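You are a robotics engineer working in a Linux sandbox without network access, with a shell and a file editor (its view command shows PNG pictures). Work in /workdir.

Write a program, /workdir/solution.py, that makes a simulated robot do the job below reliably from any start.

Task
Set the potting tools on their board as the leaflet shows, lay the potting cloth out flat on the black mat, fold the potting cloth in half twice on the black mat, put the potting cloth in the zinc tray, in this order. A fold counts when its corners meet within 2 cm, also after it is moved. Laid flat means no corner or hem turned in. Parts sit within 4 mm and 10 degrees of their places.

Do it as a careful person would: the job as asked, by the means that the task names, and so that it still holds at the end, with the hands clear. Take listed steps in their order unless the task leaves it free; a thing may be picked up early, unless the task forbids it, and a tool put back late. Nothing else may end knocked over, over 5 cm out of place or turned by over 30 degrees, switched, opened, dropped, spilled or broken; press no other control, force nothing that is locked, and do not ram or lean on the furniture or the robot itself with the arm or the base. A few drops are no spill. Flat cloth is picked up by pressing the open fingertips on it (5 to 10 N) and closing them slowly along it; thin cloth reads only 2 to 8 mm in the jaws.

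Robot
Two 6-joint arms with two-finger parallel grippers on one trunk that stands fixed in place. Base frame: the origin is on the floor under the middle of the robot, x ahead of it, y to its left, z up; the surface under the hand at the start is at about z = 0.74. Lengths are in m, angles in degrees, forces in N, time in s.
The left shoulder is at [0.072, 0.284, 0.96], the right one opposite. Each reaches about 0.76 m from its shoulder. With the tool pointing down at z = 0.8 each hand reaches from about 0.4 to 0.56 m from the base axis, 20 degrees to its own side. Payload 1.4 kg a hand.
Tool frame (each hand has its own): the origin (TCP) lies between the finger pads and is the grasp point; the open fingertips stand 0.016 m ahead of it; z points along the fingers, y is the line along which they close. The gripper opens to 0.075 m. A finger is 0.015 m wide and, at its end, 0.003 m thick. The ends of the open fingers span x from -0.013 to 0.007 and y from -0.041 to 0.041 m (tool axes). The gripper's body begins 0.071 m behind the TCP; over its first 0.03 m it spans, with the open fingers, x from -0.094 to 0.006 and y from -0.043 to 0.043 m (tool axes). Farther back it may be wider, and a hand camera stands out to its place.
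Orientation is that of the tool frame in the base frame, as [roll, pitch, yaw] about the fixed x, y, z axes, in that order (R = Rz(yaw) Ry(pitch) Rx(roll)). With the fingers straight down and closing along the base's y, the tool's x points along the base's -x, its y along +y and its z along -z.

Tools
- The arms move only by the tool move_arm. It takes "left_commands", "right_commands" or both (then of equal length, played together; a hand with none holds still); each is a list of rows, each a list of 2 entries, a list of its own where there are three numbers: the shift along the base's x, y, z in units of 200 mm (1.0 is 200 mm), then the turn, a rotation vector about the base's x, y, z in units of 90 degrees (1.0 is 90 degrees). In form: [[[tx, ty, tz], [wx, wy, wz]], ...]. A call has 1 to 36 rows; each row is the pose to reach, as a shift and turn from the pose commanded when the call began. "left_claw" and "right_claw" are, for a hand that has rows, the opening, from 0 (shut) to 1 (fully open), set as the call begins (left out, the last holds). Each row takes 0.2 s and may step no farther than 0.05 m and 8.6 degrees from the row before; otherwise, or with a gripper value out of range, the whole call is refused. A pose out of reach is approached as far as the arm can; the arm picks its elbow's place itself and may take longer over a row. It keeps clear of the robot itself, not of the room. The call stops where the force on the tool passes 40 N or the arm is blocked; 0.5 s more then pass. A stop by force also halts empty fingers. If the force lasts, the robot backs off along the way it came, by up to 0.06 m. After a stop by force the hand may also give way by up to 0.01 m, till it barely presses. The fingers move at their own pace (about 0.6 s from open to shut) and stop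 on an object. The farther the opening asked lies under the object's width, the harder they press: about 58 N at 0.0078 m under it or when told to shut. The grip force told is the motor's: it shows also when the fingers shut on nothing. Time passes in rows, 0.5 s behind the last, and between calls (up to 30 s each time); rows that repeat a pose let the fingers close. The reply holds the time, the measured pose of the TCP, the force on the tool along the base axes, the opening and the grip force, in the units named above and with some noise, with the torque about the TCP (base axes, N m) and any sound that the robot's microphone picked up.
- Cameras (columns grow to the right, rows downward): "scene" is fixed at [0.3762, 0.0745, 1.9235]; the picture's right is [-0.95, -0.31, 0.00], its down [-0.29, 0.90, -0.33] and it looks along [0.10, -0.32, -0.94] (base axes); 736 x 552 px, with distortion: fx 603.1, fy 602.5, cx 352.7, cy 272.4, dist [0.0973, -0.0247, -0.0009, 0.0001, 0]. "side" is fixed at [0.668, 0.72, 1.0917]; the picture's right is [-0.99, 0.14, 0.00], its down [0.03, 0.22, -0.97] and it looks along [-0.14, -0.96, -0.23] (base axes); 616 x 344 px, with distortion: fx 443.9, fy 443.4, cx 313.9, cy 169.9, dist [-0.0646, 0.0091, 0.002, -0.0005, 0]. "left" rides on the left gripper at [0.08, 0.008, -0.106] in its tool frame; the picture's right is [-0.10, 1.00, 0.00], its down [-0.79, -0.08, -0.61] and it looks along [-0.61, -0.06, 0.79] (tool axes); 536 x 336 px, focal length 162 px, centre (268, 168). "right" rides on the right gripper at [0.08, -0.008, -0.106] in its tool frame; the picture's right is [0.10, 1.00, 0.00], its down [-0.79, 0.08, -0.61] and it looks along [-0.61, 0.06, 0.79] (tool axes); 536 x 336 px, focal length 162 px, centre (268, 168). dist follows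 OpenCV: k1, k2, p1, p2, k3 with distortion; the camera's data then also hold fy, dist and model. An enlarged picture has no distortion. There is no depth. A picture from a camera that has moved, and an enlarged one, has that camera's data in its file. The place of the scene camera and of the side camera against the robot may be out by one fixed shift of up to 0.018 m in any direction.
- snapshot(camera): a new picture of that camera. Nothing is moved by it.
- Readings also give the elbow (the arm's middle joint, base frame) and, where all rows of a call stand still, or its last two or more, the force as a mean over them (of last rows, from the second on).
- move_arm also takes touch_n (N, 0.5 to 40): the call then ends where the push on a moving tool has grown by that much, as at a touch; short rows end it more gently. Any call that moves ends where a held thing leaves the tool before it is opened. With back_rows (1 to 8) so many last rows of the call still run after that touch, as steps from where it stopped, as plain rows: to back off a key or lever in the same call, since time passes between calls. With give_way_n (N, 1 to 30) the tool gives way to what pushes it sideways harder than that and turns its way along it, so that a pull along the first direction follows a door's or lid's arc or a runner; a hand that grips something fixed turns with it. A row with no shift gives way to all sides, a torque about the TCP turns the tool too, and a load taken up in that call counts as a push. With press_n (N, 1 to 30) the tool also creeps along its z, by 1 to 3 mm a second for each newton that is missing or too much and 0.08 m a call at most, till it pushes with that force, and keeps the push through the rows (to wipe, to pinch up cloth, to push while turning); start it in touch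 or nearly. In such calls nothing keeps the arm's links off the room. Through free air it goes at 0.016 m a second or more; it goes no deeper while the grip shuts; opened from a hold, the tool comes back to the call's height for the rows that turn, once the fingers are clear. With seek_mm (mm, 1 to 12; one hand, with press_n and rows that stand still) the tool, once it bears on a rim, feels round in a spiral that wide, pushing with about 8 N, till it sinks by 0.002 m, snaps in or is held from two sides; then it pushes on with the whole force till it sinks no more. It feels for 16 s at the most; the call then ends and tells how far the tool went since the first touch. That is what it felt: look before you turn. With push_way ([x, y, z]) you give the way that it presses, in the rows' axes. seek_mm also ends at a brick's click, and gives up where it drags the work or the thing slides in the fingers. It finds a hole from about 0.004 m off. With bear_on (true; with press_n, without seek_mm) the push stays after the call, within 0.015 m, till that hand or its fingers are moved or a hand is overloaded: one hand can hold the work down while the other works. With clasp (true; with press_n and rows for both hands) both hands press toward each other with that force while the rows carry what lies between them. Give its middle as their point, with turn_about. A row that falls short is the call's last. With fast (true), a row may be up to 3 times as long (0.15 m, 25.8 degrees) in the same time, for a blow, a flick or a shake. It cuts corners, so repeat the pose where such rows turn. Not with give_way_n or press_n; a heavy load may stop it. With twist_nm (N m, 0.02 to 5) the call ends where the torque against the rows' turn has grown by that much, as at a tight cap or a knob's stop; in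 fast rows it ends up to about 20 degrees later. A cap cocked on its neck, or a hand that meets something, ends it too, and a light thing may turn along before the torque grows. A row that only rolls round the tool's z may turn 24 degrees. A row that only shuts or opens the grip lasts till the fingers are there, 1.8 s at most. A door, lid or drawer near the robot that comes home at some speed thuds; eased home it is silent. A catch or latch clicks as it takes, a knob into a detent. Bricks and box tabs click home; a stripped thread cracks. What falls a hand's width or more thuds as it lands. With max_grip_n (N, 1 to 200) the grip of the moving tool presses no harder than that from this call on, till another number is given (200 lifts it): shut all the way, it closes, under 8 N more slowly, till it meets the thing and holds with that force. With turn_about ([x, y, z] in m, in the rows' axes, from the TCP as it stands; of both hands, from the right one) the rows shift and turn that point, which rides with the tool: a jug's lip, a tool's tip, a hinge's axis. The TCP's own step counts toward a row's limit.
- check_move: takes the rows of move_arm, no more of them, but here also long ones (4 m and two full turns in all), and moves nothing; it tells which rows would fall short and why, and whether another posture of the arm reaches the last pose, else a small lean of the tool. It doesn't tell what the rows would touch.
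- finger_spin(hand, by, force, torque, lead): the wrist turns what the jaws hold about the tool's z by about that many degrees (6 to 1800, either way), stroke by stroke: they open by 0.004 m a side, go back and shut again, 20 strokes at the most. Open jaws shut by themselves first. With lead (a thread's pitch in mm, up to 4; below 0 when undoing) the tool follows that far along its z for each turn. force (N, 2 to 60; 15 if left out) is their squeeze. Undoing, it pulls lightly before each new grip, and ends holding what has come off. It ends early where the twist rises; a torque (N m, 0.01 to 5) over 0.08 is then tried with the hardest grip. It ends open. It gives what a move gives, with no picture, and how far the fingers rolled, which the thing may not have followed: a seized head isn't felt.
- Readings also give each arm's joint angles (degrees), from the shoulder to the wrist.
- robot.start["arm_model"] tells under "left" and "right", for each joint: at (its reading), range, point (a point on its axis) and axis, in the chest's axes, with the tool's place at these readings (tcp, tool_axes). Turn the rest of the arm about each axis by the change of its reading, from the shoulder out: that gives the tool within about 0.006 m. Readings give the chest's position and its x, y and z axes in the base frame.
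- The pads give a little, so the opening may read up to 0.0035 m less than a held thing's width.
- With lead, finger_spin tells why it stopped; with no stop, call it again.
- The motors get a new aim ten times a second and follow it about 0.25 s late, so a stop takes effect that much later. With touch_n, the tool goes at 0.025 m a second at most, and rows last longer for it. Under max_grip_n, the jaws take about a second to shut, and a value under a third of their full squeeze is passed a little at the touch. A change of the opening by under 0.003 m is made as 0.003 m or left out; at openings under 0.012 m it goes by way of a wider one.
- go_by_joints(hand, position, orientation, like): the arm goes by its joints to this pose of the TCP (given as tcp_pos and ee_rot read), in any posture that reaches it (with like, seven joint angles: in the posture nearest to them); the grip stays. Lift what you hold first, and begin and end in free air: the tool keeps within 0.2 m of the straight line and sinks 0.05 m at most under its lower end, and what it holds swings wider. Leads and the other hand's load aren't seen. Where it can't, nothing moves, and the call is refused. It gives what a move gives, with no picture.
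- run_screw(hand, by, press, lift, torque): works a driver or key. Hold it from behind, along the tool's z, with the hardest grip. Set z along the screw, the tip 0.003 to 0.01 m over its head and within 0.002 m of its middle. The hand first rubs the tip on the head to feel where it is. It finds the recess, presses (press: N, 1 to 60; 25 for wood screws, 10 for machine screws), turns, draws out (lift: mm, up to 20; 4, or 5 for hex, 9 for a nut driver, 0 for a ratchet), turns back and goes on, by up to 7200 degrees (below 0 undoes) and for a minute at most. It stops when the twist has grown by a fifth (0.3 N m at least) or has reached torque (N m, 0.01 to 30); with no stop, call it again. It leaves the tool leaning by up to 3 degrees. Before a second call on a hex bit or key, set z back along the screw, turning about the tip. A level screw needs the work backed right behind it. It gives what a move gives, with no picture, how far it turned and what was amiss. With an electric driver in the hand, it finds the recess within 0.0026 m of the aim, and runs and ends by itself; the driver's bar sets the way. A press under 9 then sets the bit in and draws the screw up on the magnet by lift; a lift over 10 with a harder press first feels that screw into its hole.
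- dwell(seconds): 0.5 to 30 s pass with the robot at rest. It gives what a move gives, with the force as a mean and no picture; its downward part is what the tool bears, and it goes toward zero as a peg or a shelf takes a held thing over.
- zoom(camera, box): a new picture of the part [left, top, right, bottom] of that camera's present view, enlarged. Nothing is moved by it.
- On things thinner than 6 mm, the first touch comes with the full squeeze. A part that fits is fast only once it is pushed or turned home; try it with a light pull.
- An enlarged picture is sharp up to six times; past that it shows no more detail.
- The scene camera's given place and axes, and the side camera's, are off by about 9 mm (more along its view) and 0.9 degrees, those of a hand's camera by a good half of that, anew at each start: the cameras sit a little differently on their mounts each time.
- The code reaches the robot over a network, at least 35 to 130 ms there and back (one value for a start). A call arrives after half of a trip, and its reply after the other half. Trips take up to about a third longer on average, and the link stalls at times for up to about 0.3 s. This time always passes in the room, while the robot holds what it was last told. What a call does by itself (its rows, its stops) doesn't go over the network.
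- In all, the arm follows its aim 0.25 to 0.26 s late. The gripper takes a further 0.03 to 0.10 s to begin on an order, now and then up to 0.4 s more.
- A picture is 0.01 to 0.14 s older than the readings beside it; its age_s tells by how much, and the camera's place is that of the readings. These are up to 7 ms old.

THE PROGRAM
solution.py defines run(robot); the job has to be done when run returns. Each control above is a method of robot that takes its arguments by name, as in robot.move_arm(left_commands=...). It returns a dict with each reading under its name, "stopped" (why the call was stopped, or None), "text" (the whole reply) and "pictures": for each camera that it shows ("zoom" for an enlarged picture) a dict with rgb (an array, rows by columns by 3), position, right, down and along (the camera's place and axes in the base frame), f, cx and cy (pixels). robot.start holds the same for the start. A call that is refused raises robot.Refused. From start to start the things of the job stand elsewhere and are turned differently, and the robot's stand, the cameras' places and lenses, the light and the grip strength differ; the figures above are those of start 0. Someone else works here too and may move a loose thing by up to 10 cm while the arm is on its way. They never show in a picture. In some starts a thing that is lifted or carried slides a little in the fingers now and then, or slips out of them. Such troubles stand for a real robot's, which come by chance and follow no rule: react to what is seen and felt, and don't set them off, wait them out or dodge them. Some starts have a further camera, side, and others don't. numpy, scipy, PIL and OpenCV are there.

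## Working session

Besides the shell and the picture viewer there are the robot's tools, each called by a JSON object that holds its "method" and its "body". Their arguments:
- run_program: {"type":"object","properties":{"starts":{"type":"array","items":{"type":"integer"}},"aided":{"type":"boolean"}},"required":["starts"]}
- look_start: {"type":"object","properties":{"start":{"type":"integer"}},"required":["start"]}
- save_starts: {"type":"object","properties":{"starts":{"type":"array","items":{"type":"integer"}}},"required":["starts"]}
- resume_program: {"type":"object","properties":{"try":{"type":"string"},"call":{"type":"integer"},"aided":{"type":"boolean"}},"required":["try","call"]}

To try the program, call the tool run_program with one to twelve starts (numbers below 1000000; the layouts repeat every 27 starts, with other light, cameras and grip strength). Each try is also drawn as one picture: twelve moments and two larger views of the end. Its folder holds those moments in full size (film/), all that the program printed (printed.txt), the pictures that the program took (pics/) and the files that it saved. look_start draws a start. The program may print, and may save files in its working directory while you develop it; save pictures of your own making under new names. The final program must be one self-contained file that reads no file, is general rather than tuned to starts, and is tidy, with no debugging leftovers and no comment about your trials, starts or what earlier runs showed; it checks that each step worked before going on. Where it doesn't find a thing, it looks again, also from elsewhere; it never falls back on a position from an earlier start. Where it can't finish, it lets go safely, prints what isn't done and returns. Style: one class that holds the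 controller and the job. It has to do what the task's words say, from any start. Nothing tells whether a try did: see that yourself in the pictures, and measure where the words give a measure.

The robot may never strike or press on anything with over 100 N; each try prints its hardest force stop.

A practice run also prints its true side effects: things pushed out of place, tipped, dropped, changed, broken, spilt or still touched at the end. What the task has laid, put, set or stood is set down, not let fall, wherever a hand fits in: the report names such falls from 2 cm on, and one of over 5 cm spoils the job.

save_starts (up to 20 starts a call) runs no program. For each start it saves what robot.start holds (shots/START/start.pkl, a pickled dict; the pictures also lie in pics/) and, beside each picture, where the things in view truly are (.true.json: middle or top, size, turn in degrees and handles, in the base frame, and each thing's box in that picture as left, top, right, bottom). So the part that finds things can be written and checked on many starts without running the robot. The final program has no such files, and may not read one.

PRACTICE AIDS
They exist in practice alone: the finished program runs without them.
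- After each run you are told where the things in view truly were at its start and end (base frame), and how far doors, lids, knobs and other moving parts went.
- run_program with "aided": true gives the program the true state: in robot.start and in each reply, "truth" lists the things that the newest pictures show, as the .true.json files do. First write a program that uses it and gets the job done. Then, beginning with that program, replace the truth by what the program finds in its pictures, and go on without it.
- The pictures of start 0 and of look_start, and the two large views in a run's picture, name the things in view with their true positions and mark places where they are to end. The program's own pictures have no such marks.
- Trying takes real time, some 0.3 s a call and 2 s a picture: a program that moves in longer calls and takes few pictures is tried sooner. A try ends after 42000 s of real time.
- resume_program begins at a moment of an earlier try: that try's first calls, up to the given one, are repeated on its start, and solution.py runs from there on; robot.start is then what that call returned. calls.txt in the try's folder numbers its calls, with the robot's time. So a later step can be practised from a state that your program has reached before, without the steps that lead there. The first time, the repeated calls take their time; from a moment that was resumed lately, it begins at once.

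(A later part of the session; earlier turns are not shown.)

```bash
cd /workdir && cat src/h_plan.py && cat exp/ilib.py exp/devhead.py
```

```text
    # ------------------------------------------------------------ keeping clear

    def solids(self, skip=()):
        found = {"platform": [solid(pose(p=PLATFORM[0]), PLATFORM[1])]}
        found["table"] = [solid(pose(p=[0, 0, TABLE_Z - 0.1]), (3, 3, 0.1))]
        found.update(self.furniture(), **self.item_solids(), heap=self.heap)
        return [s for name, parts in found.items() if name not in skip for s in parts]

    def furniture(self):
        F = self.table_frame()
        rim = [solid(self.tray @ pose(p=[*(TRAY_HALF * side), 0]), (*np.where(side, 0.002, TRAY_HALF), TRAY_RIM))
               for side in ((1, 0), (-1, 0), (0, 1), (0, -1))]
        return {"board": [solid(shifted(self.board, -UP * 0.02), (*BOARD_HALF, 0.02))], "tray": rim,
                "leaflet": [solid(F @ pose(turn([0, 0.55, 0]), [0.38, 0.335, 0.1]), (0.06, 0.25, 0.17))],
                "wall": [solid(F @ pose(p=[0.97, 0, 0]), (0.5, 3, 3))]}

    def item_solids(self):
        return {item.name: [solid(self.poses[item.name] @ s.T, s.half, s.radius) for s in item.solids] for item in KIT if item.name in self.poses}

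    def clearance(self, hand, T, q, gap, skip=(), load=None):
        """Least distance of an arm, at true tool poses T with angles q, from the things round it and the other arm."""
        balls = hand_balls(gap) if load is None else np.vstack([hand_balls(gap), load])
        centres, solids = placed(T, balls[:, :3]), self.solids(skip)
        links, link_radii = arm_balls(hand, q)
        least = np.minimum(least_distance(solids, centres, balls[:, 3]), least_distance(solids, links, link_radii))
        if OTHER[hand] not in skip:
            other = OTHER[hand]
            theirs = hand_balls(self.gap(other))[::3]
            others, other_radii = arm_balls(other, self.motor_angles(other))
            others = np.vstack([others, apply(self.where(other), theirs[:, :3]), SHOULDER[other], SHOULDER[other] - 0.06 * UP])
            other_radii = np.r_[other_radii, theirs[:, 3] + 0.01, 0.06, 0.06]
            mine, radii = np.concatenate([centres[:, ::3], links], 1), np.r_[balls[::3, 3] + 0.01, link_radii]
            for centre, radius in zip(others, other_radii):
                least = np.minimum(least, (np.linalg.norm(mine - centre, axis=2) - radii).min(1) - radius)
        foot = solid(pose(p=SHOULDER[hand] - 0.05 * UP), (0, 0, 0.1), 0.055)
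        return np.minimum(least, least_distance([foot], centres, balls[:, 3]))

    def pose_quality(self, hand, T, gap, skip=(), load=None):
        """Joint slack and clearance for true tool poses; poses out of reach get no clearance."""
        q, slack = self.angles_for(hand, T)
        room, ok = np.full(len(T), -1.0), slack > 0.02
        if ok.any():
            room[ok] = self.clearance(hand, T[ok], q[ok], gap, skip, load)
        return slack, room

    def way_to(self, hand, goal, gap=0.0, load=None, skip=()):
        """Joint path to these motor angles, by way of a raised posture where the direct way is not clear."""
        start, width = self.motor_angles(hand), max(gap, self.gap(hand))

        def room(route):
            q = np.concatenate([np.linspace(a, b, int(np.abs(b - a).max() / 0.04) + 2) for a, b in zip(route, route[1:])])
            T = np.array([true_pose(hand, self.errors[hand], x, 0.0) for x in q])
            clear = self.clearance(hand, T, q, width, skip, load)
            from_start, to_goal = (np.linalg.norm(T[:, :3, 3] - T[i, :3, 3], axis=1) for i in (0, -1))
            wanted = np.minimum(0.03, np.minimum(clear[0] - 0.004 + 0.1 * from_start, clear[-1] - 0.004 + 0.1 * to_goal))
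            return (clear - wanted).min()

        def raised(q, by):
            return np.clip(q - by * np.array([0, 1.0, 0.2, -0.8, 0, 0]), JOINT_LOW + 0.05, JOINT_HIGH - 0.05)

        def folded(q):
            return np.r_[q[0], PARKED[1:4] - [0.25, 0, 0.25], PARKED[4], q[5]]

        routes = [[start, goal]] + [[start, raised((start + goal) / 2, by), goal] for by in (0.2, 0.45)]
        routes += [[start, raised(start, by), raised(goal, by), goal] for by in (0.2, 0.45)]
        routes += [[start, raised(start, 0.25), folded(start), folded(goal), raised(goal, 0.25), goal]]
        route = next((r for r in routes if room(r) >= 0), None) or max(routes, key=room)
        return [q for a, b in zip(route, route[1:]) for q in self.swing(hand, b, a)]

    def travel(self, hand, T, gap=None, load=None, skip=(), **options):
        """Takes an arm clear of everything to a tool pose, setting its opening on the way."""
        path = self.way_to(hand, self.angles_for(hand, T)[0], gap or 0.0, load, skip)
        return self.play({hand: path}, None if gap is None else {hand: gap}, free=True, **options)

    def park(self, hands=HANDS):
        """Folds arms out to their sides, clear of the table and of the scene camera's view."""
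        hands = [h for h in hands if np.abs(self.motor_angles(h) - PARKED).max() > 0.1]
        if hands:
            self.play({h: self.way_to(h, PARKED) if self.mat is not None else self.swing(h, PARKED) for h in hands}, free=True)

    def arms_apart(self, poses, gap=0.01):
        """Least distance between the two arms at these tool poses (n x 4 x 4 for each)."""
        balls, sets = hand_balls(gap)[::2], []
        for h in HANDS:
            links, radii = arm_balls(h, self.angles_for(h, poses[h])[0])
            sets.append(np.concatenate([placed(poses[h], balls[:, :3]), links], 1))
        radii, (a, b) = np.r_[balls[:, 3] + 0.004, radii], sets
        squares = (a ** 2).sum(2)[:, :, None] + (b ** 2).sum(2)[:, None] - 2 * a @ b.transpose(0, 2, 1)
        return (np.sqrt(np.maximum(squares, 0)) - radii[:, None] - radii).min((1, 2))

    def tip(self, hand):
        return apply(self.where(hand), FINGERTIP)

    def plan_carry(self, hand, points, start, wishes, hinge=None, others=None):
        """Tool poses, near the wished axes, that lead the fingertips from a start pose through points; and their cost.

        A hinge is the tool axis that lies along a held crease; others are the other hand's poses at the same times."""
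        last, body = self.angles_for(hand, start)[0][None], hand_balls(0.01)
        body, turns = body[body[:, 2] < -0.005], NEAR_TURNS if hinge is None else hinge_turns(hinge)
        totals, layers = np.zeros(1), []
        for i, (p, wish) in enumerate(zip(points, wishes)):
            if hinge is None:
                T = tip_poses(np.concatenate([wish @ turns, turn([0, 0, heading(p - SHOULDER[hand])]) @ STANCES]), p)
                cost = 0.7 * (2 - T[:, :3, 1] @ wish[:, 1] - T[:, :3, 2] @ wish[:, 2])
            else:
                T = tip_poses(wish @ turns, p)
                cost = 6 * (1 - T[:, :3, :3] @ hinge @ (wish @ hinge)) + (6 if i == len(points) - 1 else 0.5) * (1 - T[:, :3, 2] @ wish[:, 2])
            q, slack = self.angles_for(hand, T)
            cost += 3 * np.maximum(0.2 - slack, 0)
            best = np.argsort(cost + 100 * (slack < 0.04))[:min(250, (slack >= 0.04).sum())]
            if not len(best):
                return None, math.inf
            T, q = T[best], q[best]
            room = self.clearance(hand, T, q, 0.01, skip=("table", OTHER[hand]))
            room = np.minimum(room, (placed(T, body[:, :3])[..., 2] - body[:, 3]).min(1) - MAT_Z + 0.018)
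            cost = cost[best] + 60 * np.maximum(0.028 - room, 0) + 50 * (room < 0.008)
            if others is not None:
                cost += crowding(self.arms_apart({hand: T, OTHER[hand]: others[i][None]})) / 2
            steps = totals + 3 * (((q[:, None] - last) * [1, 1, 1, 1, 1, 0.6]) ** 2).sum(2)
            layers.append((T, steps.argmin(1)))
            totals, last = steps.min(1) + cost, q
        k, poses = totals.argmin(), []
        for T, back in layers[::-1]:
            poses.insert(0, T[k])
            k = back[k]
        return poses, float(totals.min())

    def follow(self, plans, step=0.03, **options):
        """Leads one or both hands through their poses in step with each other."""
        last, paths = {h: self.where(h) for h in plans}, {h: [] for h in plans}
        for goals in zip(*plans.values()):
            goals = dict(zip(plans, goals))
            count = max(len(self.line(h, goals[h], step, last[h])) for h in plans)
            for h in plans:
                between = [blend(last[h], goals[h], (i + 1) / count) for i in range(count)]
                tips = np.linspace(apply(last[h], FINGERTIP), apply(goals[h], FINGERTIP), count + 1)[1:]
                paths[h] += list(self.angles_for(h, tip_poses(np.array(between)[:, :3, :3], tips))[0])
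            last = goals
        return self.play(paths, **{"free": True, **options})

    def plan_routes(self, starts, routes, axes=None, creased=False):
        """Plans the fingertips' polylines from start poses; axes are the wished tool axes at their corners."""
        plans, costs, tasks = {}, {}, {}
        points, at = waypoints([[apply(starts[h], FINGERTIP), *routes[h]] for h in routes], 0.06)
        for h, p in zip(routes, points):
            marks = [pose(R) for R in [starts[h][:3, :3], *(axes[h] if axes else [starts[h][:3, :3]] * len(routes[h]))]]
            wishes = [blend(marks[math.ceil(s) - 1], marks[math.ceil(s)], s - math.ceil(s) + 1)[:3, :3] for s in at]
            tasks[h] = (h, p, starts[h], wishes, unit(np.cross(starts[h][:3, 1], UP)) @ starts[h][:3, :3] if creased else None)
            plans[h], costs[h] = self.plan_carry(*tasks[h])
            if costs[h] >= 50:
                return plans, costs[h]
        if len(plans) == 2 and crowding(self.arms_apart({h: np.array(plans[h]) for h in HANDS})).any():
            for h in (*HANDS, HANDS[0]):
                plans[h], costs[h] = self.plan_carry(*tasks[h], plans[OTHER[h]])
        return plans, sum(costs.values())

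    def carry(self, routes, axes=None, step=0.03, **options):
        """Leads the fingertips of one or both hands along polylines; returns False if there is no clear way."""
        plans, cost = self.plan_routes({h: self.where(h) for h in routes}, routes, axes)
        if cost < 50:
            self.follow(plans, step, **options)
        return cost < 50

    def passable(self, plans):
        """Whether the robot itself finds the hands' way through these poses clear of its body and of its other arm."""
        rows = {}
        for h, poses in plans.items():
            origin = tool_pose(h, self.aim[h])
            goals = [tool_pose(h, q) for q in self.angles_for(h, np.array(poses))[0]]
            rows[h + "_commands"] = [(pose_change(origin, T) / ROW_UNITS[:, None]).tolist() for T in goals[:36]]
        try:
            return shortfall(self.robot.check_move(**rows)) < 0.004
        except self.robot.Refused:
            return True
NAMES={'air blower':'air blower','squeeze bottle':'squeeze bottle','twine spool':'twine spool','powder tub':'sealed powder tub','white fork':'white mini fork','purple dibber':'purple mini dibber','blue brush':'blue mini brush','yellow rake':'yellow mini rake','red spade':'red mini spade'}
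def true_item(it,t):
    x=t[NAMES[it.name]];T=flat_pose(*x['centre'],math.radians(x['yaw']))
    return shifted(T,[0,0,it.rest-x['size'][2]/2]) if it.upright else flat_pose(*x['centre'][:2],x['foot_top_z'][0]+.009,math.radians(x['yaw']))@pose(p=[.039-x['size'][0]/2,0,0])
def dev_miss(j,it,P):
    t=getattr(j.robot,'truth',{})
    if P is None or NAMES[it.name] not in t: return ''
    T=true_item(it,t);return 'err %s %.0f tilt %s'%(np.round((P-T)[:3,3]*1e3).astype(int),math.degrees(wrap(heading(P[:,0])-heading(T[:,0]))),t[NAMES[it.name]].get('tilt'))
def dev_seat(j,it):
    t=getattr(j.robot,'truth',{})
    if 'tool board' not in t or NAMES[it.name] not in t: return ''
    b=t['tool board'];M=inverse(flat_pose(*b['centre'][:2],BOARD_Z,math.radians(b['yaw']))@it.seat)@true_item(it,t)
    return 'TRUE %s %.0f tilt %s'%(np.round(M[:3,3]*1e3,1),math.degrees(heading(M[:,0])),t[NAMES[it.name]].get('tilt'))
def dev_move(m): return '%s %s cost %.1f lean %.0f h %.3f to %s'%(m.hand,'seat' if m.final else 'relay',m.cost,math.degrees(math.asin(-m.grasp[2,0])),max(T[2,3] for T in m.way),m.target[:2,3].round(2))
PICS=[]
def dev_pic(j,kind,cam,it,P):
    if not getattr(j,'keep',0): return
    d=slim(cam);d['rgb']=cv2.imencode('.png',cam.rgb)[1];d['covered']=np.packbits(cam.covered)
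    pickle.dump(dict(kind=kind,cam=d,item=it.name,P=P,truth=dict(j.robot.truth),board=j.board,poses=dict(j.poses),gains=j.gains,tools={h:j.where(h) for h in HANDS}),open('p_%03d_%s.pkl'%(len(PICS),kind),'wb'));PICS.append(kind)
def dev_area(j,cam,it,places,best):
    if it.name in j.handled and best: k=getattr(j,'keep',0);j.keep=1;dev_pic(j,'area',cam,it,best.pose);j.keep=k


import pickle, time, glob, os
from PIL import Image
np.set_printoptions(precision=3, suppress=True, linewidth=200)
LOG = open('dev.txt', 'w')
def log(*a):
    print(*a, file=LOG); LOG.flush()
def slim(cam):
    return {k: v for k, v in vars(cam).items() if k not in ('image', 'tones', 'maps')}
def things(r):
    return {t['name']: t for t in r['truth']}
class Counted:
    def __init__(s, robot):
        s._r = robot; s.start = robot.start; s.Refused = robot.Refused; s.n = 0; s.real = {}; s.truth = {t['name']: t for t in robot.start.get('truth', [])}
    def __getattr__(s, k):
        f = getattr(s._r, k)
        def g(**a):
            s.n += 1
            t0 = time.time(); r = f(**a); key = k + ('P' if 'press_n' in a else ''); s.real[key] = s.real.get(key, 0) + time.time() - t0
            if r.get('truth'): s.truth.update({t['name']: t for t in r['truth']})
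            if r.get('stopped'): log('   [stop]', s.n, r['stopped'][:70])
            if 'short' in r.get('text',''): i=r['text'].index('short');log('   [short]',s.n,r['text'][max(0,i-80):i+120].replace('\n',' '))
            return r
        return g
def ck_key(r): return 'ck_%.1f_%.3f_%.3f' % (r['clock'], r['left_tcp_pos'][0], r['right_tcp_pos'][1])
def checkpoint(j, name=''):
    j.reading = j.robot.dwell(seconds=0.5)
    d = {k: v for k, v in vars(j).items() if k not in ('robot', 'reading', 'sightings')}
    d['_n'] = j.robot.n; d['_pos'] = (j.reading['clock'], j.reading['left_tcp_pos'], j.reading['right_tcp_pos'])
    pickle.dump(d, open('ck_%d.pkl' % j.robot.n, 'wb')); log('CHECKPOINT', name, 'call', j.robot.n, 'clock', j.reading['clock'])
def restore(robot):
    r = robot.start; best = None
    for f in sorted(glob.glob('/workdir/runs/*/ck_*.pkl'))[::-1][:400]:
        d = pickle.load(open(f, 'rb')); c, l, rr = d['_pos']
        e = abs(c - r['clock']) * .01 + norm(np.subtract(l, r['left_tcp_pos'])) + norm(np.subtract(rr, r['right_tcp_pos']))
        if best is None or e < best[0]: best = (e, d, f)
        if e < 3e-4: break
    log('restored', best[2], best[0])
    j = PottingJob.__new__(PottingJob); vars(j).update(best[1]); j.robot = Counted(robot); j.robot.n = j._n; j.reading = r
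    j.aim_lost=dict.fromkeys(HANDS,True);vars(j).setdefault('rolls',{});vars(j).setdefault('handled',set())
    if j.band['left'].ndim==1: j.band={h:np.tile(FRICTION_BAND,(2,1)) for h in HANDS}
    return j
def ortho_view(cam, T, half, res):
    xs = np.arange(-half, half, res) + res / 2
    X, Y = np.meshgrid(xs, xs[::-1]); return sample(cam.rgb, project(cam, apply(T, np.stack([X, Y, 0 * X], -1))))
def box_round(cam, P, margin=8):
    u = project(cam, P); lo = u.min(0) - margin; hi = u.max(0) + margin; h, w = cam.rgb.shape[:2]
    return [max(0, lo[0]), max(0, lo[1]), min(w, hi[0]), min(h, hi[1])]
FRAMES = []
def frame(im, label=''):
    im = np.ascontiguousarray(im); cv2.putText(im, str(label), (4, 16), 0, .55, (255, 255, 0), 1)
    Image.fromarray(im).save('f_%03d.png' % len(FRAMES)); FRAMES.append(label)
```

```bash
cd /workdir && cat src/q_fold.py
```

```text
    # ------------------------------------------------------------ folding

    def footprint_costs(self, ground, middles, u, half):
        """How unfit the mat is for a rectangle of cloth at these middles, with its first half size along u."""
        shape = box_grid((0, 0), half, 0.02)[:, :2] @ np.array([u, across(u)])
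        return map_value(ground, ground.cost, np.asarray(middles)[..., None, :] + shape).mean(-1)

    def crease_grips(self, view, corners, sides):
        """The ways for two hands to pinch a crease that runs from the middle of one of these sides to the opposite one."""
        halves, grips = (corners + np.roll(corners, -1, 0)) / 2, []
        for k in sides:
            u = unit(halves[k] - halves[k - 2])
            left, right = inset_point(view, halves[k], -u, HEM_INSET), inset_point(view, halves[k - 2], u, HEM_INSET)
            poses, cost = self.pinch_pair({"left": left, "right": right}, heading(across(u)), FOLD_GAP)
            grips.append(NS(u=u, middle=(left + right) / 2, reach=norm(left - right) / 2, poses=poses, cost=cost))
        return [grip for grip in grips if grip.cost < 50]

    def fold_places(self, grips, sequel):
        """Where cloth that hangs from its crease may be laid, best first; sequel(way) rates the way that the crease comes to face."""
        ground, middles, places = self.ground_costs(), box_grid(self.mat[:2, 3], (0.14, 0.14), 0.014)[:, :2], []
        for grip, side in itertools.product(grips, (1, -1)):
            way = side * across(grip.u)
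            cost = (grip.cost + sequel(way) + 8 * self.footprint_costs(ground, middles, grip.u, (grip.reach + HEM_INSET + 0.01, HALF_SIDE / 2 + 0.015))
                    + 0.1 * map_value(ground, ground.cost, middles - way * (HALF_SIDE / 2 + FOLD_DRAG)) + np.linalg.norm(middles - grip.middle, axis=1))
            for h in HANDS:
                end = middles + SIDE[h] * grip.u * grip.reach + way * (HALF_SIDE / 2 - RIDGE)
                last, first = (np.linalg.norm(p - SHOULDER[h][:2], axis=1) for p in (end, end - way * (HALF_SIDE + FOLD_DRAG)))
                cost = cost + (8 * np.maximum(last - 0.5, 0) + 8 * np.maximum(first - 0.6, 0) + 8 * np.maximum(0.26 - np.minimum(last, first), 0)
                               + 15 * np.maximum(0.06 - map_value(ground, ground.room, end), 0))
            places += [NS(cost=float(cost[k]), grip=grip, way=way, middle=middles[k]) for k in np.argsort(cost)[[0, 8, 30, 80]]]
        return sorted(places, key=lambda place: place.cost)

    def plan_folds(self, grips, tilt, sequel):
        """Ways to lift the cloth by its crease and lay it down, the fingers at last tilted toward it; best first."""
        found = []
        for place in self.fold_places(grips, sequel):
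            grip = place.grip
            lay = [lift_to(place.middle + place.way * (HALF_SIDE / 2 - RIDGE - back), MAT_Z + height + 0.003 * tilt) for back, height in FOLD_ROUTE]
            route = np.array([lift_to(grip.middle, MAT_Z + HALF_SIDE + 0.032), *lay])
            tilts = [np.eye(3)] * (len(route) - 2) + [turn(tilt * lift_to(across(place.way), 0.0))] * 2
            place.plans, effort = self.plan_routes(grip.poses, {h: route + lift_to(SIDE[h] * grip.reach * grip.u, 0.0) for h in HANDS},
                                                   {h: [R @ grip.poses[h][:3, :3] for R in tilts] for h in HANDS}, creased=True)
            place.parts = (grip.cost, place.cost, effort)  # DEV
            place.cost += 0.2 * effort
            found += [place] if effort < 50 else []
            if len(found) == 6:
                break
        return sorted(found, key=lambda place: place.cost)

    def to_tray(self):
        return unit(self.tray[:2, 3] - self.mat[:2, 3])

    def first_folds(self, view):
        return self.plan_folds(self.crease_grips(view, squareness(view).corners, range(4)), FOLD_TILT, lambda way: -0.2 * way @ self.to_tray())

    def second_folds(self, view, strip):
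        return self.plan_folds(self.crease_grips(view, strip.corners, (0, 2)), 0.0, lambda way: -0.3 * unit(way + strip.facing) @ self.to_tray())

    def strip_places(self, strip):
        """The strip's present place and the best place on the mat for its second fold, each with its cost."""
        ground, middles = self.ground_costs(), np.vstack([strip.middle, box_grid(self.mat[:2, 3], (0.14, 0.14), 0.014)[:, :2]])
        reach, places = np.max([np.linalg.norm(middles - SHOULDER[h][:2], axis=1) for h in HANDS], 0), []
        for swing in np.radians(np.roll(np.arange(-120, 121, 10), -12)):
            facing = direction(heading(strip.facing) + swing)
            cost = (6 * self.footprint_costs(ground, middles, facing, (HALF_SIDE / 2 + 0.01, HALF_SIDE + 0.01)) + 0.25 * abs(swing)
                    + 2 * np.linalg.norm(middles - strip.middle, axis=1) - 0.3 * facing @ self.to_tray() + 5 * np.maximum(reach - 0.46, 0))
            for k in [0] * (not places) + list(np.argsort(cost)[[0, 5, 15]]):
                span = (HALF_SIDE / 2 - HEM_INSET - 0.004 * bool(places)) * facing
                grip = min(self.pinch_pair({"left": middles[k] + s * span, "right": middles[k] - s * span}, heading(across(facing)), FOLD_GAP)[1] for s in (1, -1))
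                places.append(NS(cost=cost[k] + grip, middle=middles[k], swing=swing, grip=grip))
        return places[0], min(places[1:], key=lambda place: place.cost)

    def steer_strip(self, strip, place):
        """Draws the strip by the corner, and in the way, that bring it nearest to a place."""
        ground, options, length = self.ground_costs(), [], across(strip.facing)
        for corner, angle, run in itertools.product(strip.corners, np.radians(range(0, 101, 20)), (0.025, 0.05, 0.09, 0.13)):
            out, aside = (u * np.sign(u @ (corner - strip.middle)) for u in (length, strip.facing))
            point, by = corner - 0.028 * (out + aside), run * (math.cos(angle) * out + math.sin(angle) * aside)
            corners, swing = towed(strip.corners, point, by)
            lying = self.footprint_costs(ground, corners.mean(0), direction(heading(length) + swing), (HALF_SIDE, HALF_SIDE / 2))
            cramped = max(0.03 - map_value(ground, ground.room, point + by), 0) + 0.01 * map_value(ground, ground.cost, np.array([point, point + by])).sum()
            options.append((0.3 * abs(place.swing - swing) + norm(place.middle - corners.mean(0)) + 0.15 * lying + 3 * cramped + 0.1 * run, point, by, swing))
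        return any(self.draw_cloth(*option[1:]) for option in sorted(options, key=lambda o: o[0])[:25])

    def arrange_strip(self, closed):
        """Turns and straightens the strip until both hands can take it across its middle; gives the view and the strip, or None."""
        for attempt in range(14):
            view = self.cloth_in_sight()
            strip = view and oblong(view, closed)
            if not strip or not 0.4 < view.share < 0.56:
                return None
            closed, short, (here, best) = strip.facing, CLOTH_SIDE - strip.sides[[0, 2]], self.strip_places(strip)
            flaw = max(*short, *strip.ragged[[0, 2]], 0.7 * strip.skew)
            dev_strip(self, view, strip, flaw, here, best)  # DEV
            if attempt == 13 and flaw < 0.02:
                return view, strip
            if flaw < 0.035 and (here.grip > best.grip + 1.2 or here.cost > best.cost + 0.5 + 0.15 * attempt):
                self.steer_strip(strip, best)
            elif flaw > 0.008 + 0.0004 * attempt:
                k = 2 * int(short.argmax())
                ends = sorted(((k, k + 1), (k + 1, k)), key=lambda e: (strip.corners[e[0]] - strip.corners[e[1]]) @ (strip.middle - best.middle))
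                any(self.draw_cloth(strip.corners[i] + 0.04 * unit(strip.middle - strip.corners[i]) + 0.01 * unit(strip.corners[3 - i] - strip.corners[i]),
                                    (0.015 + flaw) * unit(strip.corners[i] - strip.corners[other])) for i, other in ends)
            else:
                return view, strip
        return None

    def fold(self, view, places):
        """Pinches the crease with both hands, lifts the cloth and lays it at the first passable place; gives that place, or None."""
        for place in places:
            poses = place.grip.poses
            for hand, T in poses.items():
                if norm(self.where(hand) - shifted(T, 0.06 * UP)) > 0.1:
                    self.travel(hand, shifted(T, 0.06 * UP), FOLD_GAP, still=2)
            if self.passable({h: [T, *place.plans[h]] for h, T in poses.items()}):
                break
        else:
            return None
        dev_place(self, place)  # DEV
        shifts = {h: self.cloth_shift(h, view, apply(T, FINGERTIP)[:2]) for h, T in poses.items()}
        if any(shift is None for shift in shifts.values()):
            return None
        held = self.pinch({h: shifted(T, lift_to(shifts[h], 0.0)) for h, T in poses.items()}, FOLD_GAP, 0.012, 0.003)
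        dev_ridge(self, view, place, shifts)  # DEV
        if not held:
            self.let_go(HANDS, FOLD_GAP)
            return None
        self.follow(place.plans, 0.03, free=False)
        dev_laid(self)  # DEV
        self.release_crease(HANDS)
        return place

    def release_crease(self, hands):
        """Opens a little and draws the fingers back off the crease."""
        if max(self.tip(h)[2] for h in hands) > MAT_Z + 0.03:
            return self.put_down()
        self.work_jaws(hands, 0.016)
        back = {h: shifted(self.where(h), 0.004 * UP - 0.035 * self.where(h)[:3, 2]) for h in hands}
        return self.follow({h: [T, shifted(T, 0.05 * UP)] for h, T in back.items()}, 0.02, still=0)

    def fold_once(self):
        """Lays the cloth out flat and folds it in half; gives the way that the crease faces, or None."""
        for _ in range(4):
            view = self.lay_flat()
            if view is None:
                break
            dev_stage(self, 'flat')  # DEV
            place = self.fold(view, self.first_folds(view))
            if place:
                return place.way
        return None

    def fold_again(self, closed):
        """Folds the strip, whose crease faces this way, in half; gives the ways that both creases face, or None."""
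        dev_stage(self, 'fold1', closed)  # DEV
        for _ in range(3):
            view, strip = self.arrange_strip(closed) or (None, None)
            if strip is None:
                break
            dev_stage(self, 'strip', strip.facing)  # DEV
            closed, place = strip.facing, self.fold(view, self.second_folds(view, strip))
            if place:
                return closed, place.way
        return None

    # ------------------------------------------------------------ taking the folded cloth to the tray

    def aim_packet(self, creases):
        """Turns the folded cloth until its closed corner points at the tray; gives its view and outline, or None if it is not folded."""
        for attempt in range(5):
            view = self.cloth_in_sight()
            if view is None or not 0.19 < view.share < 0.32:
                return None
            packet = oblong(view, creases[1])
            packet.creases = across(packet.facing) * np.sign(across(packet.facing) @ creases[0]), packet.facing
            swing = wrap(heading(self.tray[:2, 3] - packet.middle) - heading(sum(packet.creases)))
            dev_packet(self, view, packet, swing)  # DEV
            if abs(swing) < 0.3 or attempt == 4:
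                break
            swing = next((s for s in np.clip(swing, -1.4, 1.4) * np.array([1, 0.6, 0.3]) if self.draw_cloth(packet.middle, np.zeros(2), s, 0.06)), 0.0)
            creases = [direction(heading(way) + swing) for way in packet.creases]
        return view, packet

    def plan_tow(self, point, along, by):
        """How one hand takes the folded cloth by its crease at a point and tows it, low, over the rim into the tray."""
        route = [*lift_to([point + 0.04 * unit(by), point + by - 0.03 * unit(by)], MAT_Z + TOW_HEIGHT), lift_to(point + by, TRAY_Z + 0.009)]
        best = NS(cost=math.inf)
        for hand in HANDS:
            poses, costs = self.pinch_options(hand, point, along, TOW_GAP, 0.0, height=MAT_Z + 0.007)
            for half in np.split(np.arange(len(poses)), 2):
                k = half[costs[half].argmin()]
                if costs[k] < min(best.cost, 50):
                    plans, cost = self.plan_routes({hand: poses[k]}, {hand: route}, creased=True)
                    if cost < 50 and costs[k] + 0.2 * cost < best.cost:
                        best = NS(cost=costs[k] + 0.2 * cost, hand=hand, pose=poses[k], plans=plans)
        return best

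    def tow(self, view, packet, aside, wary):
        """Takes the folded cloth this far from its closed corner and tows it into the tray; tells whether it was held."""
        k = int((packet.corners[1] - packet.corners[0]) @ packet.creases[0] > 0)
        apex, along, back = packet.corners[k], packet.corners[1 - k] - packet.corners[k], packet.corners[3 - k] - packet.corners[k]
        point = apex + unit(back) * max(norm(back) - HALF_SIDE + RIDGE - 0.008, 0.003) + aside * unit(along)
        by = self.tray[:2, 3] - packet.middle
        plan = self.plan_tow(point, heading(across(along)), by + 0.015 * unit(by))
        log('   tow', plan.cost, plan.cost < 50 and plan.hand, 'size', packet.sides)  # DEV
        if plan.cost >= 50:
            return False
        hand = plan.hand
        self.travel(hand, shifted(plan.pose, 0.06 * UP), TOW_GAP, still=2)
        shift = self.cloth_shift(hand, view, point)
        if shift is None and wary:
            return False
        T = plan.pose if shift is None else shifted(plan.pose, lift_to(shift / 2, 0.0))
        for goal, step in ((shifted(T, 0.035 * UP), 0.02), (T, 0.012)):
            self.follow({hand: [goal]}, step)
            self.settle(hand, goal, 0.002, 2)
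        self.work_jaws([hand], 0, 2, max_grip_n=25)
        log('   tow grip', self.gap(hand))  # DEV
        if not self.holds_cloth(hand):
            self.let_go([hand], TOW_GAP)
            return False
        self.follow(plan.plans, 0.025, free=False)
        dev_laid(self)  # DEV
        self.release_crease([hand])
        return True

    def settle_in_tray(self):
        """Slides the folded cloth off the tray's rim, square into its middle; gives the view of it once it lies inside, or None."""
        for attempt in range(4):
            self.park()
            self.track_furniture(self.picture("scene"))
            view = self.look_at_cloth("scene", self.tray[:2, 3], 0.3)
            if view is None:
                break
            margin = (TRAY_HALF - np.abs(apply(inverse(self.tray), lift_to(view.outline, TRAY_Z))[:, :2])).min()
            dev_tray(self, view, margin)  # DEV
            if margin > (0.026, 0.016, 0.008, 0.004)[attempt]:
                return view
            packet = oblong(view, self.tray[:2, 0])
            if attempt == 3 or norm(packet.middle - self.tray[:2, 3]) > 0.11:
                break
            swing = 0.8 * wrap(heading(self.tray[:, 0]) - heading(packet.facing))
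            self.draw_cloth(packet.middle, self.tray[:2, 3] - packet.middle, swing, 0.06, TRAY_Z + 0.002)
        return None

    def stow_cloth(self, creases):
        """Brings the folded cloth, whose creases face these ways, into the tray; tells whether it lies there and is still folded."""
        dev_stage(self, 'fold2', creases)  # DEV
        for attempt, aside in enumerate((0.03, 0.03, 0.045, 0.06, 0.03)):
            view, packet = self.aim_packet(creases) or (None, None)
            if packet is None:
                break
            creases, view = packet.creases, self.tow(view, packet, aside, attempt < 1) and self.settle_in_tray()
            if view:
                return 0.19 < view.share < 0.32
        return False
```

```bash
cd /workdir && cp -r src tmp/src_ctx13 && cat > /tmp/e1.py <<'EOF'
exec(open('/workdir/ed.py').read())
K='src/k_items.py';F='src/f_items.py'
sub(K,"if item.upright or not item.blade.parts:","if item.upright or not item.blade.parts or item.name not in self.handled:")
sub(K,"scores.max() > 1.03 * scores[0]","scores.max() > 1.18 * scores[0]")
sub(K,"""        return left[2] < 0.0055 if item.upright else left[2] < 0.0025 or (left[2] < 0.007 and norm(left[:2]) < 0.0025)""",
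"""        if item.upright:
            return left[2] + 0.5 * max(norm(left[:2]) - 0.002, 0) < 0.0055
        return left[2] < 0.0025 or (left[2] < 0.007 and norm(left[:2]) < 0.0025)""")
sub(K,"""        if fit.quality < 0.36 or norm(miss[0, :2])""","""        if item.upright and fit.quality > 0.36:
            self.handled.discard(item.name)
        if fit.quality < 0.36 or norm(miss[0, :2])""")
sub(K,"""        for gap in (item.width + 0.001, item.opening)[item.upright:]:
            self.work_jaws([hand], gap)
        self.poses[item.name] = flat_pose(*target[:3, 3], heading(target[:, 0]))
""","""        if self.rolls.get(item.name):
            T = shifted(T, 0.009 * UP - 0.008 * np.sign(T[2, 1]) * unit(T[:3, 1] * [1, 1, 0]))
            self.follow({hand: [T]}, 0.005, claws={hand: 0.045}, free=False)
        else:
            for gap in (item.width + 0.001, item.opening)[item.upright:]:
                self.work_jaws([hand], gap)
        self.poses[item.name] = flat_pose(*target[:3, 3], heading(target[:, 0])) if stands(target) else target
""")
sub(F,"pose(turn([a, 0, 0]), 0.011 * abs(a) * UP)","pose(turn([a, 0, 0]), [0, -0.009 * a, 0.011 * abs(a)])")
sub(K,"seat, item.grasps, 50)","seat, item.grasps, 90)");sub(K,"seat, grasps, 50)","seat, grasps, 90)")
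sub(F,"""    parts = [(colour, points - grip_height * UP)""","""    turning = [pose(TOPPLED.T @ hand_axes(yaw, lean)) for yaw in (0, math.pi) for lean in np.radians([-24, -12, 0, 12, 24, 36])]
    parts = [(colour, points - grip_height * UP)""")
sub(F,"""grasps=np.array(grasps), raising=np.array(raising), tilts=np.eye(4)[None], pointed=pointed)""","""grasps=np.array(grasps), raising=np.array(raising), turning=np.array(turning),
                    tilts=np.eye(4)[None], pointed=pointed)""")
sub(K,"relay_cost=2.0):","relay_cost=2.0, turning=False):")
sub(K,"""nearer to the right way up.\"\"\"""","""nearer to the right way up;
        where no hand can raise it as it lies, it is first only turned.\"\"\"""")
sub(K,"""        grasps = grasp[None] if holder else item.grasps if stands(P) else item.raising
""","""        righting = pose(TOPPLED, (item.width / 2 - item.rest) * UP) if turning else righting
        grasps = grasp[None] if holder else item.grasps if stands(P) else item.turning if turning else item.raising
""")
sub(K,"""        tipped = S if righting is None else S @ righting
""","""        tipped, ground = S if righting is None else S @ righting, ground + 6 * turning * np.abs(S[:, 0, 0] + 0.7)
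""")
sub(K,"""        return min((m for m in moves if m.cost < 50), key=lambda m: m.cost, default=None)
""","""        if least() >= 50 and not (stands(P) or turning):
            return self.plan_move(item, holder, grasp, relay_cost, True)
        return min((m for m in moves if m.cost < 50), key=lambda m: m.cost, default=None)
""")
EOF
python /tmp/e1.py && sed -i "s/'%.0f'%m.cost)/'%.0f%s'%(m.cost,'' if stands(m.target) else 't%d@%s'%(np.degrees(heading(m.target[:,2])),m.target[:2,3].round(2))))/" t64.py && time python t64.py
```

```text
air blower (0.589, 0.16) 161:4t-120@[0.51 0.14] 159:4t-140@[0.45 0.23] 154:- 1:3 0:4 1:3 158:- 161:4t-120@[0.51 0.14]
air blower (0.3, -0.15) 54:4t140@[0.48 0.2 ] 55:3t140@[0.51 0.17] 1:6 1:5 54:5t-120@[0.54 0.17] 53:4t-140@[ 0.3  -0.16] 0:5 1:5
air blower (0.5, 0) 160:4t-120@[0.51 0.14] 157:5t140@[ 0.3  -0.16] 1:3 55:3t-140@[0.48 0.2 ] 55:3t-140@[0.48 0.2 ] 53:5t-140@[ 0.3  -0.16] 1:7 157:4t-120@[0.51 0.14]
squeeze bottle (0.589, 0.16) 161:4t-120@[0.51 0.11] 159:4t-120@[0.51 0.11] 154:- 1:3 0:3 1:3 158:- 161:4t-120@[0.51 0.11]
squeeze bottle (0.3, -0.15) 54:4t140@[0.51 0.2 ] 55:3t140@[0.51 0.11] 2:5 1:5 54:5t-120@[0.51 0.2 ] 53:4t-120@[0.51 0.14] 0:4 1:5
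squeeze bottle (0.5, 0) 160:4t-120@[0.51 0.14] 157:5t140@[ 0.27 -0.16] 1:3 55:3t-140@[0.51 0.17] 56:3t-140@[0.51 0.17] 53:5t140@[ 0.3  -0.16] 1:6 157:4t-120@[0.51 0.14]
twine spool (0.589, 0.16) 161:4t-120@[0.51 0.14] 159:4t-140@[0.45 0.2 ] 2:5 1:5 0:3t-140@[0.54 0.2 ] 1:5 158:- 161:4t-120@[0.51 0.14]
twine spool (0.3, -0.15) 54:4t140@[0.51 0.23] 55:4t140@[0.54 0.17] 2:3t140@[0.54 0.17] 1:9 54:5t-140@[ 0.3  -0.13] 53:4t-140@[ 0.3  -0.16] 0:4t-120@[0.54 0.17] 1:7
twine spool (0.5, 0) 160:4t-120@[0.54 0.17] 157:6t140@[ 0.3  -0.16] 0:4 55:3t-140@[0.54 0.17] 56:3t-140@[0.54 0.17] 53:5t-140@[ 0.3  -0.16] 1:5t-120@[0.51 0.14] 157:4t-120@[0.54 0.17]
powder tub (0.589, 0.16) 161:5t-120@[0.51 0.17] 159:4t-140@[0.45 0.23] 154:- 1:4 0:3t-140@[0.54 0.2 ] 1:4 158:- 161:5t-120@[0.51 0.17]
powder tub (0.3, -0.15) 54:5t-140@[0.51 0.23] 55:3t-140@[0.54 0.2 ] 1:3t-140@[0.54 0.17] 1:11 54:5t-120@[0.54 0.14] 53:4t-140@[ 0.3  -0.16] 0:7 1:7
powder tub (0.5, 0) 160:4t-120@[0.51 0.17] 157:5t140@[ 0.3  -0.16] 1:5 55:3t-140@[0.48 0.2 ] 55:3t-140@[0.48 0.2 ] 53:5t-140@[ 0.3  -0.16] 1:10 157:4t-120@[0.51 0.17]
real	0m49.863s
user	0m46.234s
sys	0m3.575s
```

```bash
cd /workdir && cat t53.py; echo ----; cat mock.py; echo ---; cat mk.sh; cat dev.py
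```

```text
# mock smoke test of the fold stages with a rigid strip model
exec(open('mock.py').read());import traceback,pickle
src=open('exp/plib.py').read();exec(src[src.index('def rot('):src.index('def stage_end')])
for n in ('dev_smooth','dev_round','dev_near','dev_laid','dev_ridge','sidepic','checkpoint','keepv','pairs','dev_tray'): globals()[n]=lambda *a:0
def dev_place(j,p):
    log('   fold: grip %d mid %s way %d %s'%(np.degrees(heading(p.grip.u)),p.middle-j.mat[:2,3],np.degrees(heading(p.way)),np.round(p.parts,1)))
    j.next=rc(p.middle,p.way,(.094,p.grip.reach+.014))
def dev_laid(j): j.C=j.next
def dev_follow(j,p): j.follow(p,.03);j.C=j.C+j.tray[:2,3]-j.C.mean(0)
R=pickle.load(open("tmp/rooms.pkl","rb"))
def rc(mid,u,half): return np.array([mid+a*half[0]*u+b*half[1]*across(u) for a,b in((1,1),(-1,1),(-1,-1),(1,-1))])
def see(j):
    G=plan_points(j.C.mean(0),.3);m=cv2.fillPoly(np.zeros(G.shape[:2],np.uint8),[np.round((j.C-G[0,0])*1e3).astype(np.int32)],1)>0
    t=np.zeros(m.shape+(3,),np.float32);t[m]=(.2,-.2,5);return cloth_view(G[0,0],t,np.zeros(m.shape,bool))
def folded_view(j,*a): j.park();return see(j)
L=log
def log(*a):
    if not str(a[0]).startswith(('   pinch','   tow grip')): print(*[str(x)[:130] for x in a])
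for i in map(int,sys.argv[1:]):
    j,_=mock_job(i);vars(j).update(R[i]);j.park();j.cloth_shift=lambda *a:np.zeros(2);j.robot.check_move=lambda **k:{'text':''};print('LAYOUT',i)
    j.cloth_in_sight=lambda:folded_view(j);j.look_at_cloth=lambda *a:see(j);j.track_furniture=lambda *a:0;j.picture=lambda *a:0;j.robot.n=0
    def stroke(hand,T,by,gap,swing=0):
        p=apply(T,FINGERTIP)[:2];j.C=p+by+(j.C-p)@turn(swing*UP)[:2,:2].T;print('   stroke',hand,np.round(by*1e3),round(np.degrees(swing)))
    j.stroke=stroke
    j.C=j.best_square(apply(j.table_frame(),box_corners([0,0,0],[.188,.188,0])[[0,2,6,4]][::-1])[:,:2])
    stage_folds(j,see(j))
----
# kinematic stand-in for the robot: catches crashes and infeasible plans offline
exec(open('/workdir/dev.py').read())
import time
def log(*a):
    if VERB: print(*a)
VERB=True
def dev_hang(j): pass
def dev_end(j): pass
def TT(t,z=None):
    c=t.get('centre',t.get('top'));return flat_pose(c[0],c[1],c[2] if z is None else z,math.radians(t['yaw']))
def layout(i):
    t={}
    for k in (i%27+27,i%27):
        if k<40: t.update(truth(k))
    for f in glob.glob('/workdir/tmp/truth_%d.pkl'%(i%27)): t={**pickle.load(open(f,'rb')),**t}
    if 'kit tray' in t: t.setdefault('zinc tray',t['kit tray'])
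    if i%27==10: t.setdefault('black mat',{'top':[.416,.19,.742],'yaw':-90})
    return t
class Mock:
    class Refused(Exception): pass
    def __init__(s,i):
        s.start=start(i);s.cmd={h:read_pose(s.start,h) for h in HANDS};s.gap={h:.075 for h in HANDS};s.clock=0;s.tex=None;s.width=.002;s.maxspan=9;s.calls=0;s.stuck={};s.far=0
    def read(s):
        r={'stopped':None,'clock':s.clock,'text':''};P={h:s.stuck.get(h,s.cmd[h]).copy() for h in HANDS}
        d=apply(P['left'],FINGERTIP)-apply(P['right'],FINGERTIP)
        if max(s.gap.values())<.005 and norm(d)>s.maxspan and P['left'][2,3]>1:
            for h in HANDS: P[h][:3,3]-=SIDE[h]*unit(d)*(norm(d)-s.maxspan)*.25
        for h in HANDS:
            r[h+'_tcp_pos']=P[h][:3,3].tolist();r[h+'_ee_rot']=Rotation.from_matrix(P[h][:3,:3]).as_euler('xyz',degrees=True).tolist();r[h+'_finger_gap']=s.gap[h];r[h+'_ft_force']=[0,0,0];r[h+'_grip_force']=0;r[h+'_joint angles']=[0]*7
        return r
    def move_arm(s,**k):
        s.calls+=1
        for h in HANDS:
            rows=k.get(h+'_commands')
            if rows is None: continue
            assert 1<=len(rows)<=36;A=s.cmd[h];last=A;m=3 if k.get('fast') else 1
            for t,w in rows:
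                T=pose(turn(np.array(w)*math.pi/2)@A[:3,:3],A[:3,3]+np.array(t)*.2);S=inverse(last)@T
                assert norm(S[:3,3])<=.05*m and norm(turn_of(S))<=math.radians(8.6)*m,('row too long',norm(S[:3,3]),norm(turn_of(S)));last=T
                s.far+=solve_arm(h,T)[1]<-.05 and h not in s.stuck
            s.cmd[h]=last;n=len(rows)
            if 'press_n' in k and h not in s.stuck:
                s.stuck[h]=last;s.cmd[h]=shifted(last,(k['press_n']+3)*give(h,solve_arm(h,last)[0])[1])
            elif 'press_n' not in k: s.stuck.pop(h,0)
            if h+'_claw' in k: s.gap[h]=max(s.width,k[h+'_claw']*.075)
        s.clock+=.2*n+.6;return s.read()
    def go_by_joints(s,hand,position,orientation,like=None):
        s.cmd[hand]=pose(Rotation.from_euler('xyz',orientation,degrees=True).as_matrix(),position);s.stuck.pop(hand,0);s.clock+=1;return s.read()
    def dwell(s,seconds): s.clock+=seconds;return s.read()
    def cam(s,name,box=None):
        p=dict(s.start['pictures'][name]);h,w=p['rgb'].shape[:2]
        if name in HANDS:
            T=s.cmd[name]@MOUNT[name];p.update(position=T[:3,3],right=T[:3,0],down=T[:3,1],along=T[:3,2])
        if box is not None:
            assert box[2]>box[0] and box[3]>box[1] and box[0]>=0 and box[1]>=0 and box[2]<=w and box[3]<=h,box
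            k=min(736/(box[2]-box[0]),736/(box[3]-box[1]));w,h=int(k*(box[2]-box[0])),int(k*(box[3]-box[1]))
            p.update(f=p['f']*k,fy=p.get('fy',p['f'])*k,cx=(p['cx']-box[0])*k,cy=(p['cy']-box[1])*k,dist=None)
        c=camera_of(p);P=on_plane(c,np.stack(np.meshgrid(np.arange(w),np.arange(h)),-1),MAT_Z)
        p['rgb']=sample(s.tex,(P[...,:2]-s.org)/.001);return p
    def snapshot(s,camera): return {'pictures':{camera:s.cam(camera)}}
    def zoom(s,camera,box): return {'pictures':{'zoom':s.cam(camera,box)}}
def mock_job(i):
    r=Mock(i);j=PottingJob(r);t=layout(i)
    j.band={h:np.zeros((2,6)) for h in HANDS};j.learn_friction=lambda *a:0;j.calibrated=True;j.scene_pose=j.scene.T;j.gains={k:np.ones(3) for k in j.gains}
    j.park()
    j.mat=TT(t['black mat'],MAT_Z);j.board=TT(t['tool board'],BOARD_Z);j.tray=TT(t['zinc tray'],TRAY_Z)
    return j,t
def board_talls(j):
    return {n:[solid(j.board@pose(p=[x,y,h/2-.01]),(0,0,h/2),r)] for n,x,y,r,h in (('blower',.041,.136,.025,.112),('bottle',-.043,.136,.021,.126),('spool',.041,.066,.019,.05),('tub',-.043,.066,.025,.047))}
def paint(j,rgb=None,mask=None,shift=(0,0),yaw=0):
    r=j.robot;r.org=j.mat[:2,3]-.6;G=lift_to(plan_points(j.mat[:2,3],.6),MAT_Z);tex=np.zeros(G.shape,np.uint8);tex[:]=TABLE_GREEN
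    tex[(np.abs(apply(inverse(j.mat),G)[...,:2])<MAT_HALF).all(2)]=(75,73,75)
    if rgb is not None:
        px=(apply(inverse(flat_pose(*(j.mat[:2,3]+shift),0,yaw)),G)[...,:2])/.001+len(rgb)/2
        m=sample(mask,px)>.5;tex[m]=sample(rgb,px)[m]
    r.tex=tex
def saved_cloth(f):
    rgb=np.array(Image.open(f).convert('RGB'))[::-1].copy();c=NS(rgb=rgb);develop(c,colour_gain(rgb))
    unk=np.zeros((600,600),bool);unk[:,:62]=1
    unk|=cv2.dilate(cv2.morphologyEx(((c.tones[...,0]>.24)&(c.tones[...,2]<4.75)).astype(np.uint8),cv2.MORPH_OPEN,np.ones((25,25),np.uint8)),np.ones((9,9),np.uint8))>0
    return np.clip(c.image,0,255).astype(np.uint8),cloth_view(np.zeros(2),c.tones,unk).mask
---
#!/bin/bash
cd /workdir; cat src/[a-y]_*.py exp/devhead.py $(for n in "$@"; do echo exp/$n.py; done) > solution.py
import json,glob,sys,os,pickle
from PIL import Image
_src=''.join(open(f).read() for f in sorted(glob.glob('/workdir/src/[a-y]_*.py')));open('/workdir/tmp/_all.py','w').write(_src);exec(compile(_src,'/workdir/tmp/_all.py','exec'))
from tr import *
from tools_m import montage
np.set_printoptions(precision=4,suppress=True,linewidth=160)
def load(png):
    d=json.load(open(png[:-4]+'.json')); d['rgb']=np.array(Image.open(png).convert('RGB')); return camera_of(d)
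def save(name,im): Image.fromarray(np.asarray(im).astype(np.uint8)).save(name)
def ortho(cam,T,x0,x1,y0,y1,res):
    xs=np.arange(x0,x1,res)+res/2; ys=np.arange(y1,y0,-res)-res/2
    X,Y=np.meshgrid(xs,ys); return sample(cam.rgb,project(cam,apply(T,np.stack([X,Y,0*X],-1))))

def last(n=1):
    d=sorted(glob.glob('/workdir/runs/*'));k=sorted(set(os.path.basename(x)[:3] for x in d))[-n]
    return [x for x in d if os.path.basename(x).startswith(k)]
def cam_from(d,gain=None):
    c=NS(**d);develop(c,colour_gain(c.rgb) if gain is None else gain)
    return cover(c,d['covered']) if 'covered' in d else c
def dots(im,px,col=(0,255,255),r=0):
    for u in np.reshape(px,(-1,2)): cv2.circle(im,tuple(np.clip(np.round(u),-9999,9999).astype(int).tolist()),r,col,-1)
def draw_view(rgb,v,truth=None,text=True):
    im=np.ascontiguousarray(rgb[::-1]);H=im.shape[0]
    def px(p): q=(np.asarray(p)[:2]-v.origin)/PLAN_STEP;return int(q[0]),int(H-1-q[1])
    for c in v.corners:
        col=(0,255,0) if c.own>.5 else (255,128,0) if c.own>.1 else (0,128,255)
        for s in c.sides: cv2.line(im,px(c.tip),px(c.tip+.03*s),col,1)
        if text: cv2.putText(im,'%.1f s%.2f %d%d a%d'%(c.own,c.stripes,*c.insets,np.degrees(c.angle)),px(c.tip+[-.05,.006]),0,.42,col if c.own>.1 else (120,220,255),1)
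    if truth is not None:
        for k,p in enumerate(truth): cv2.circle(im,px(p),3,(255,0,255),-1)
    return im
```

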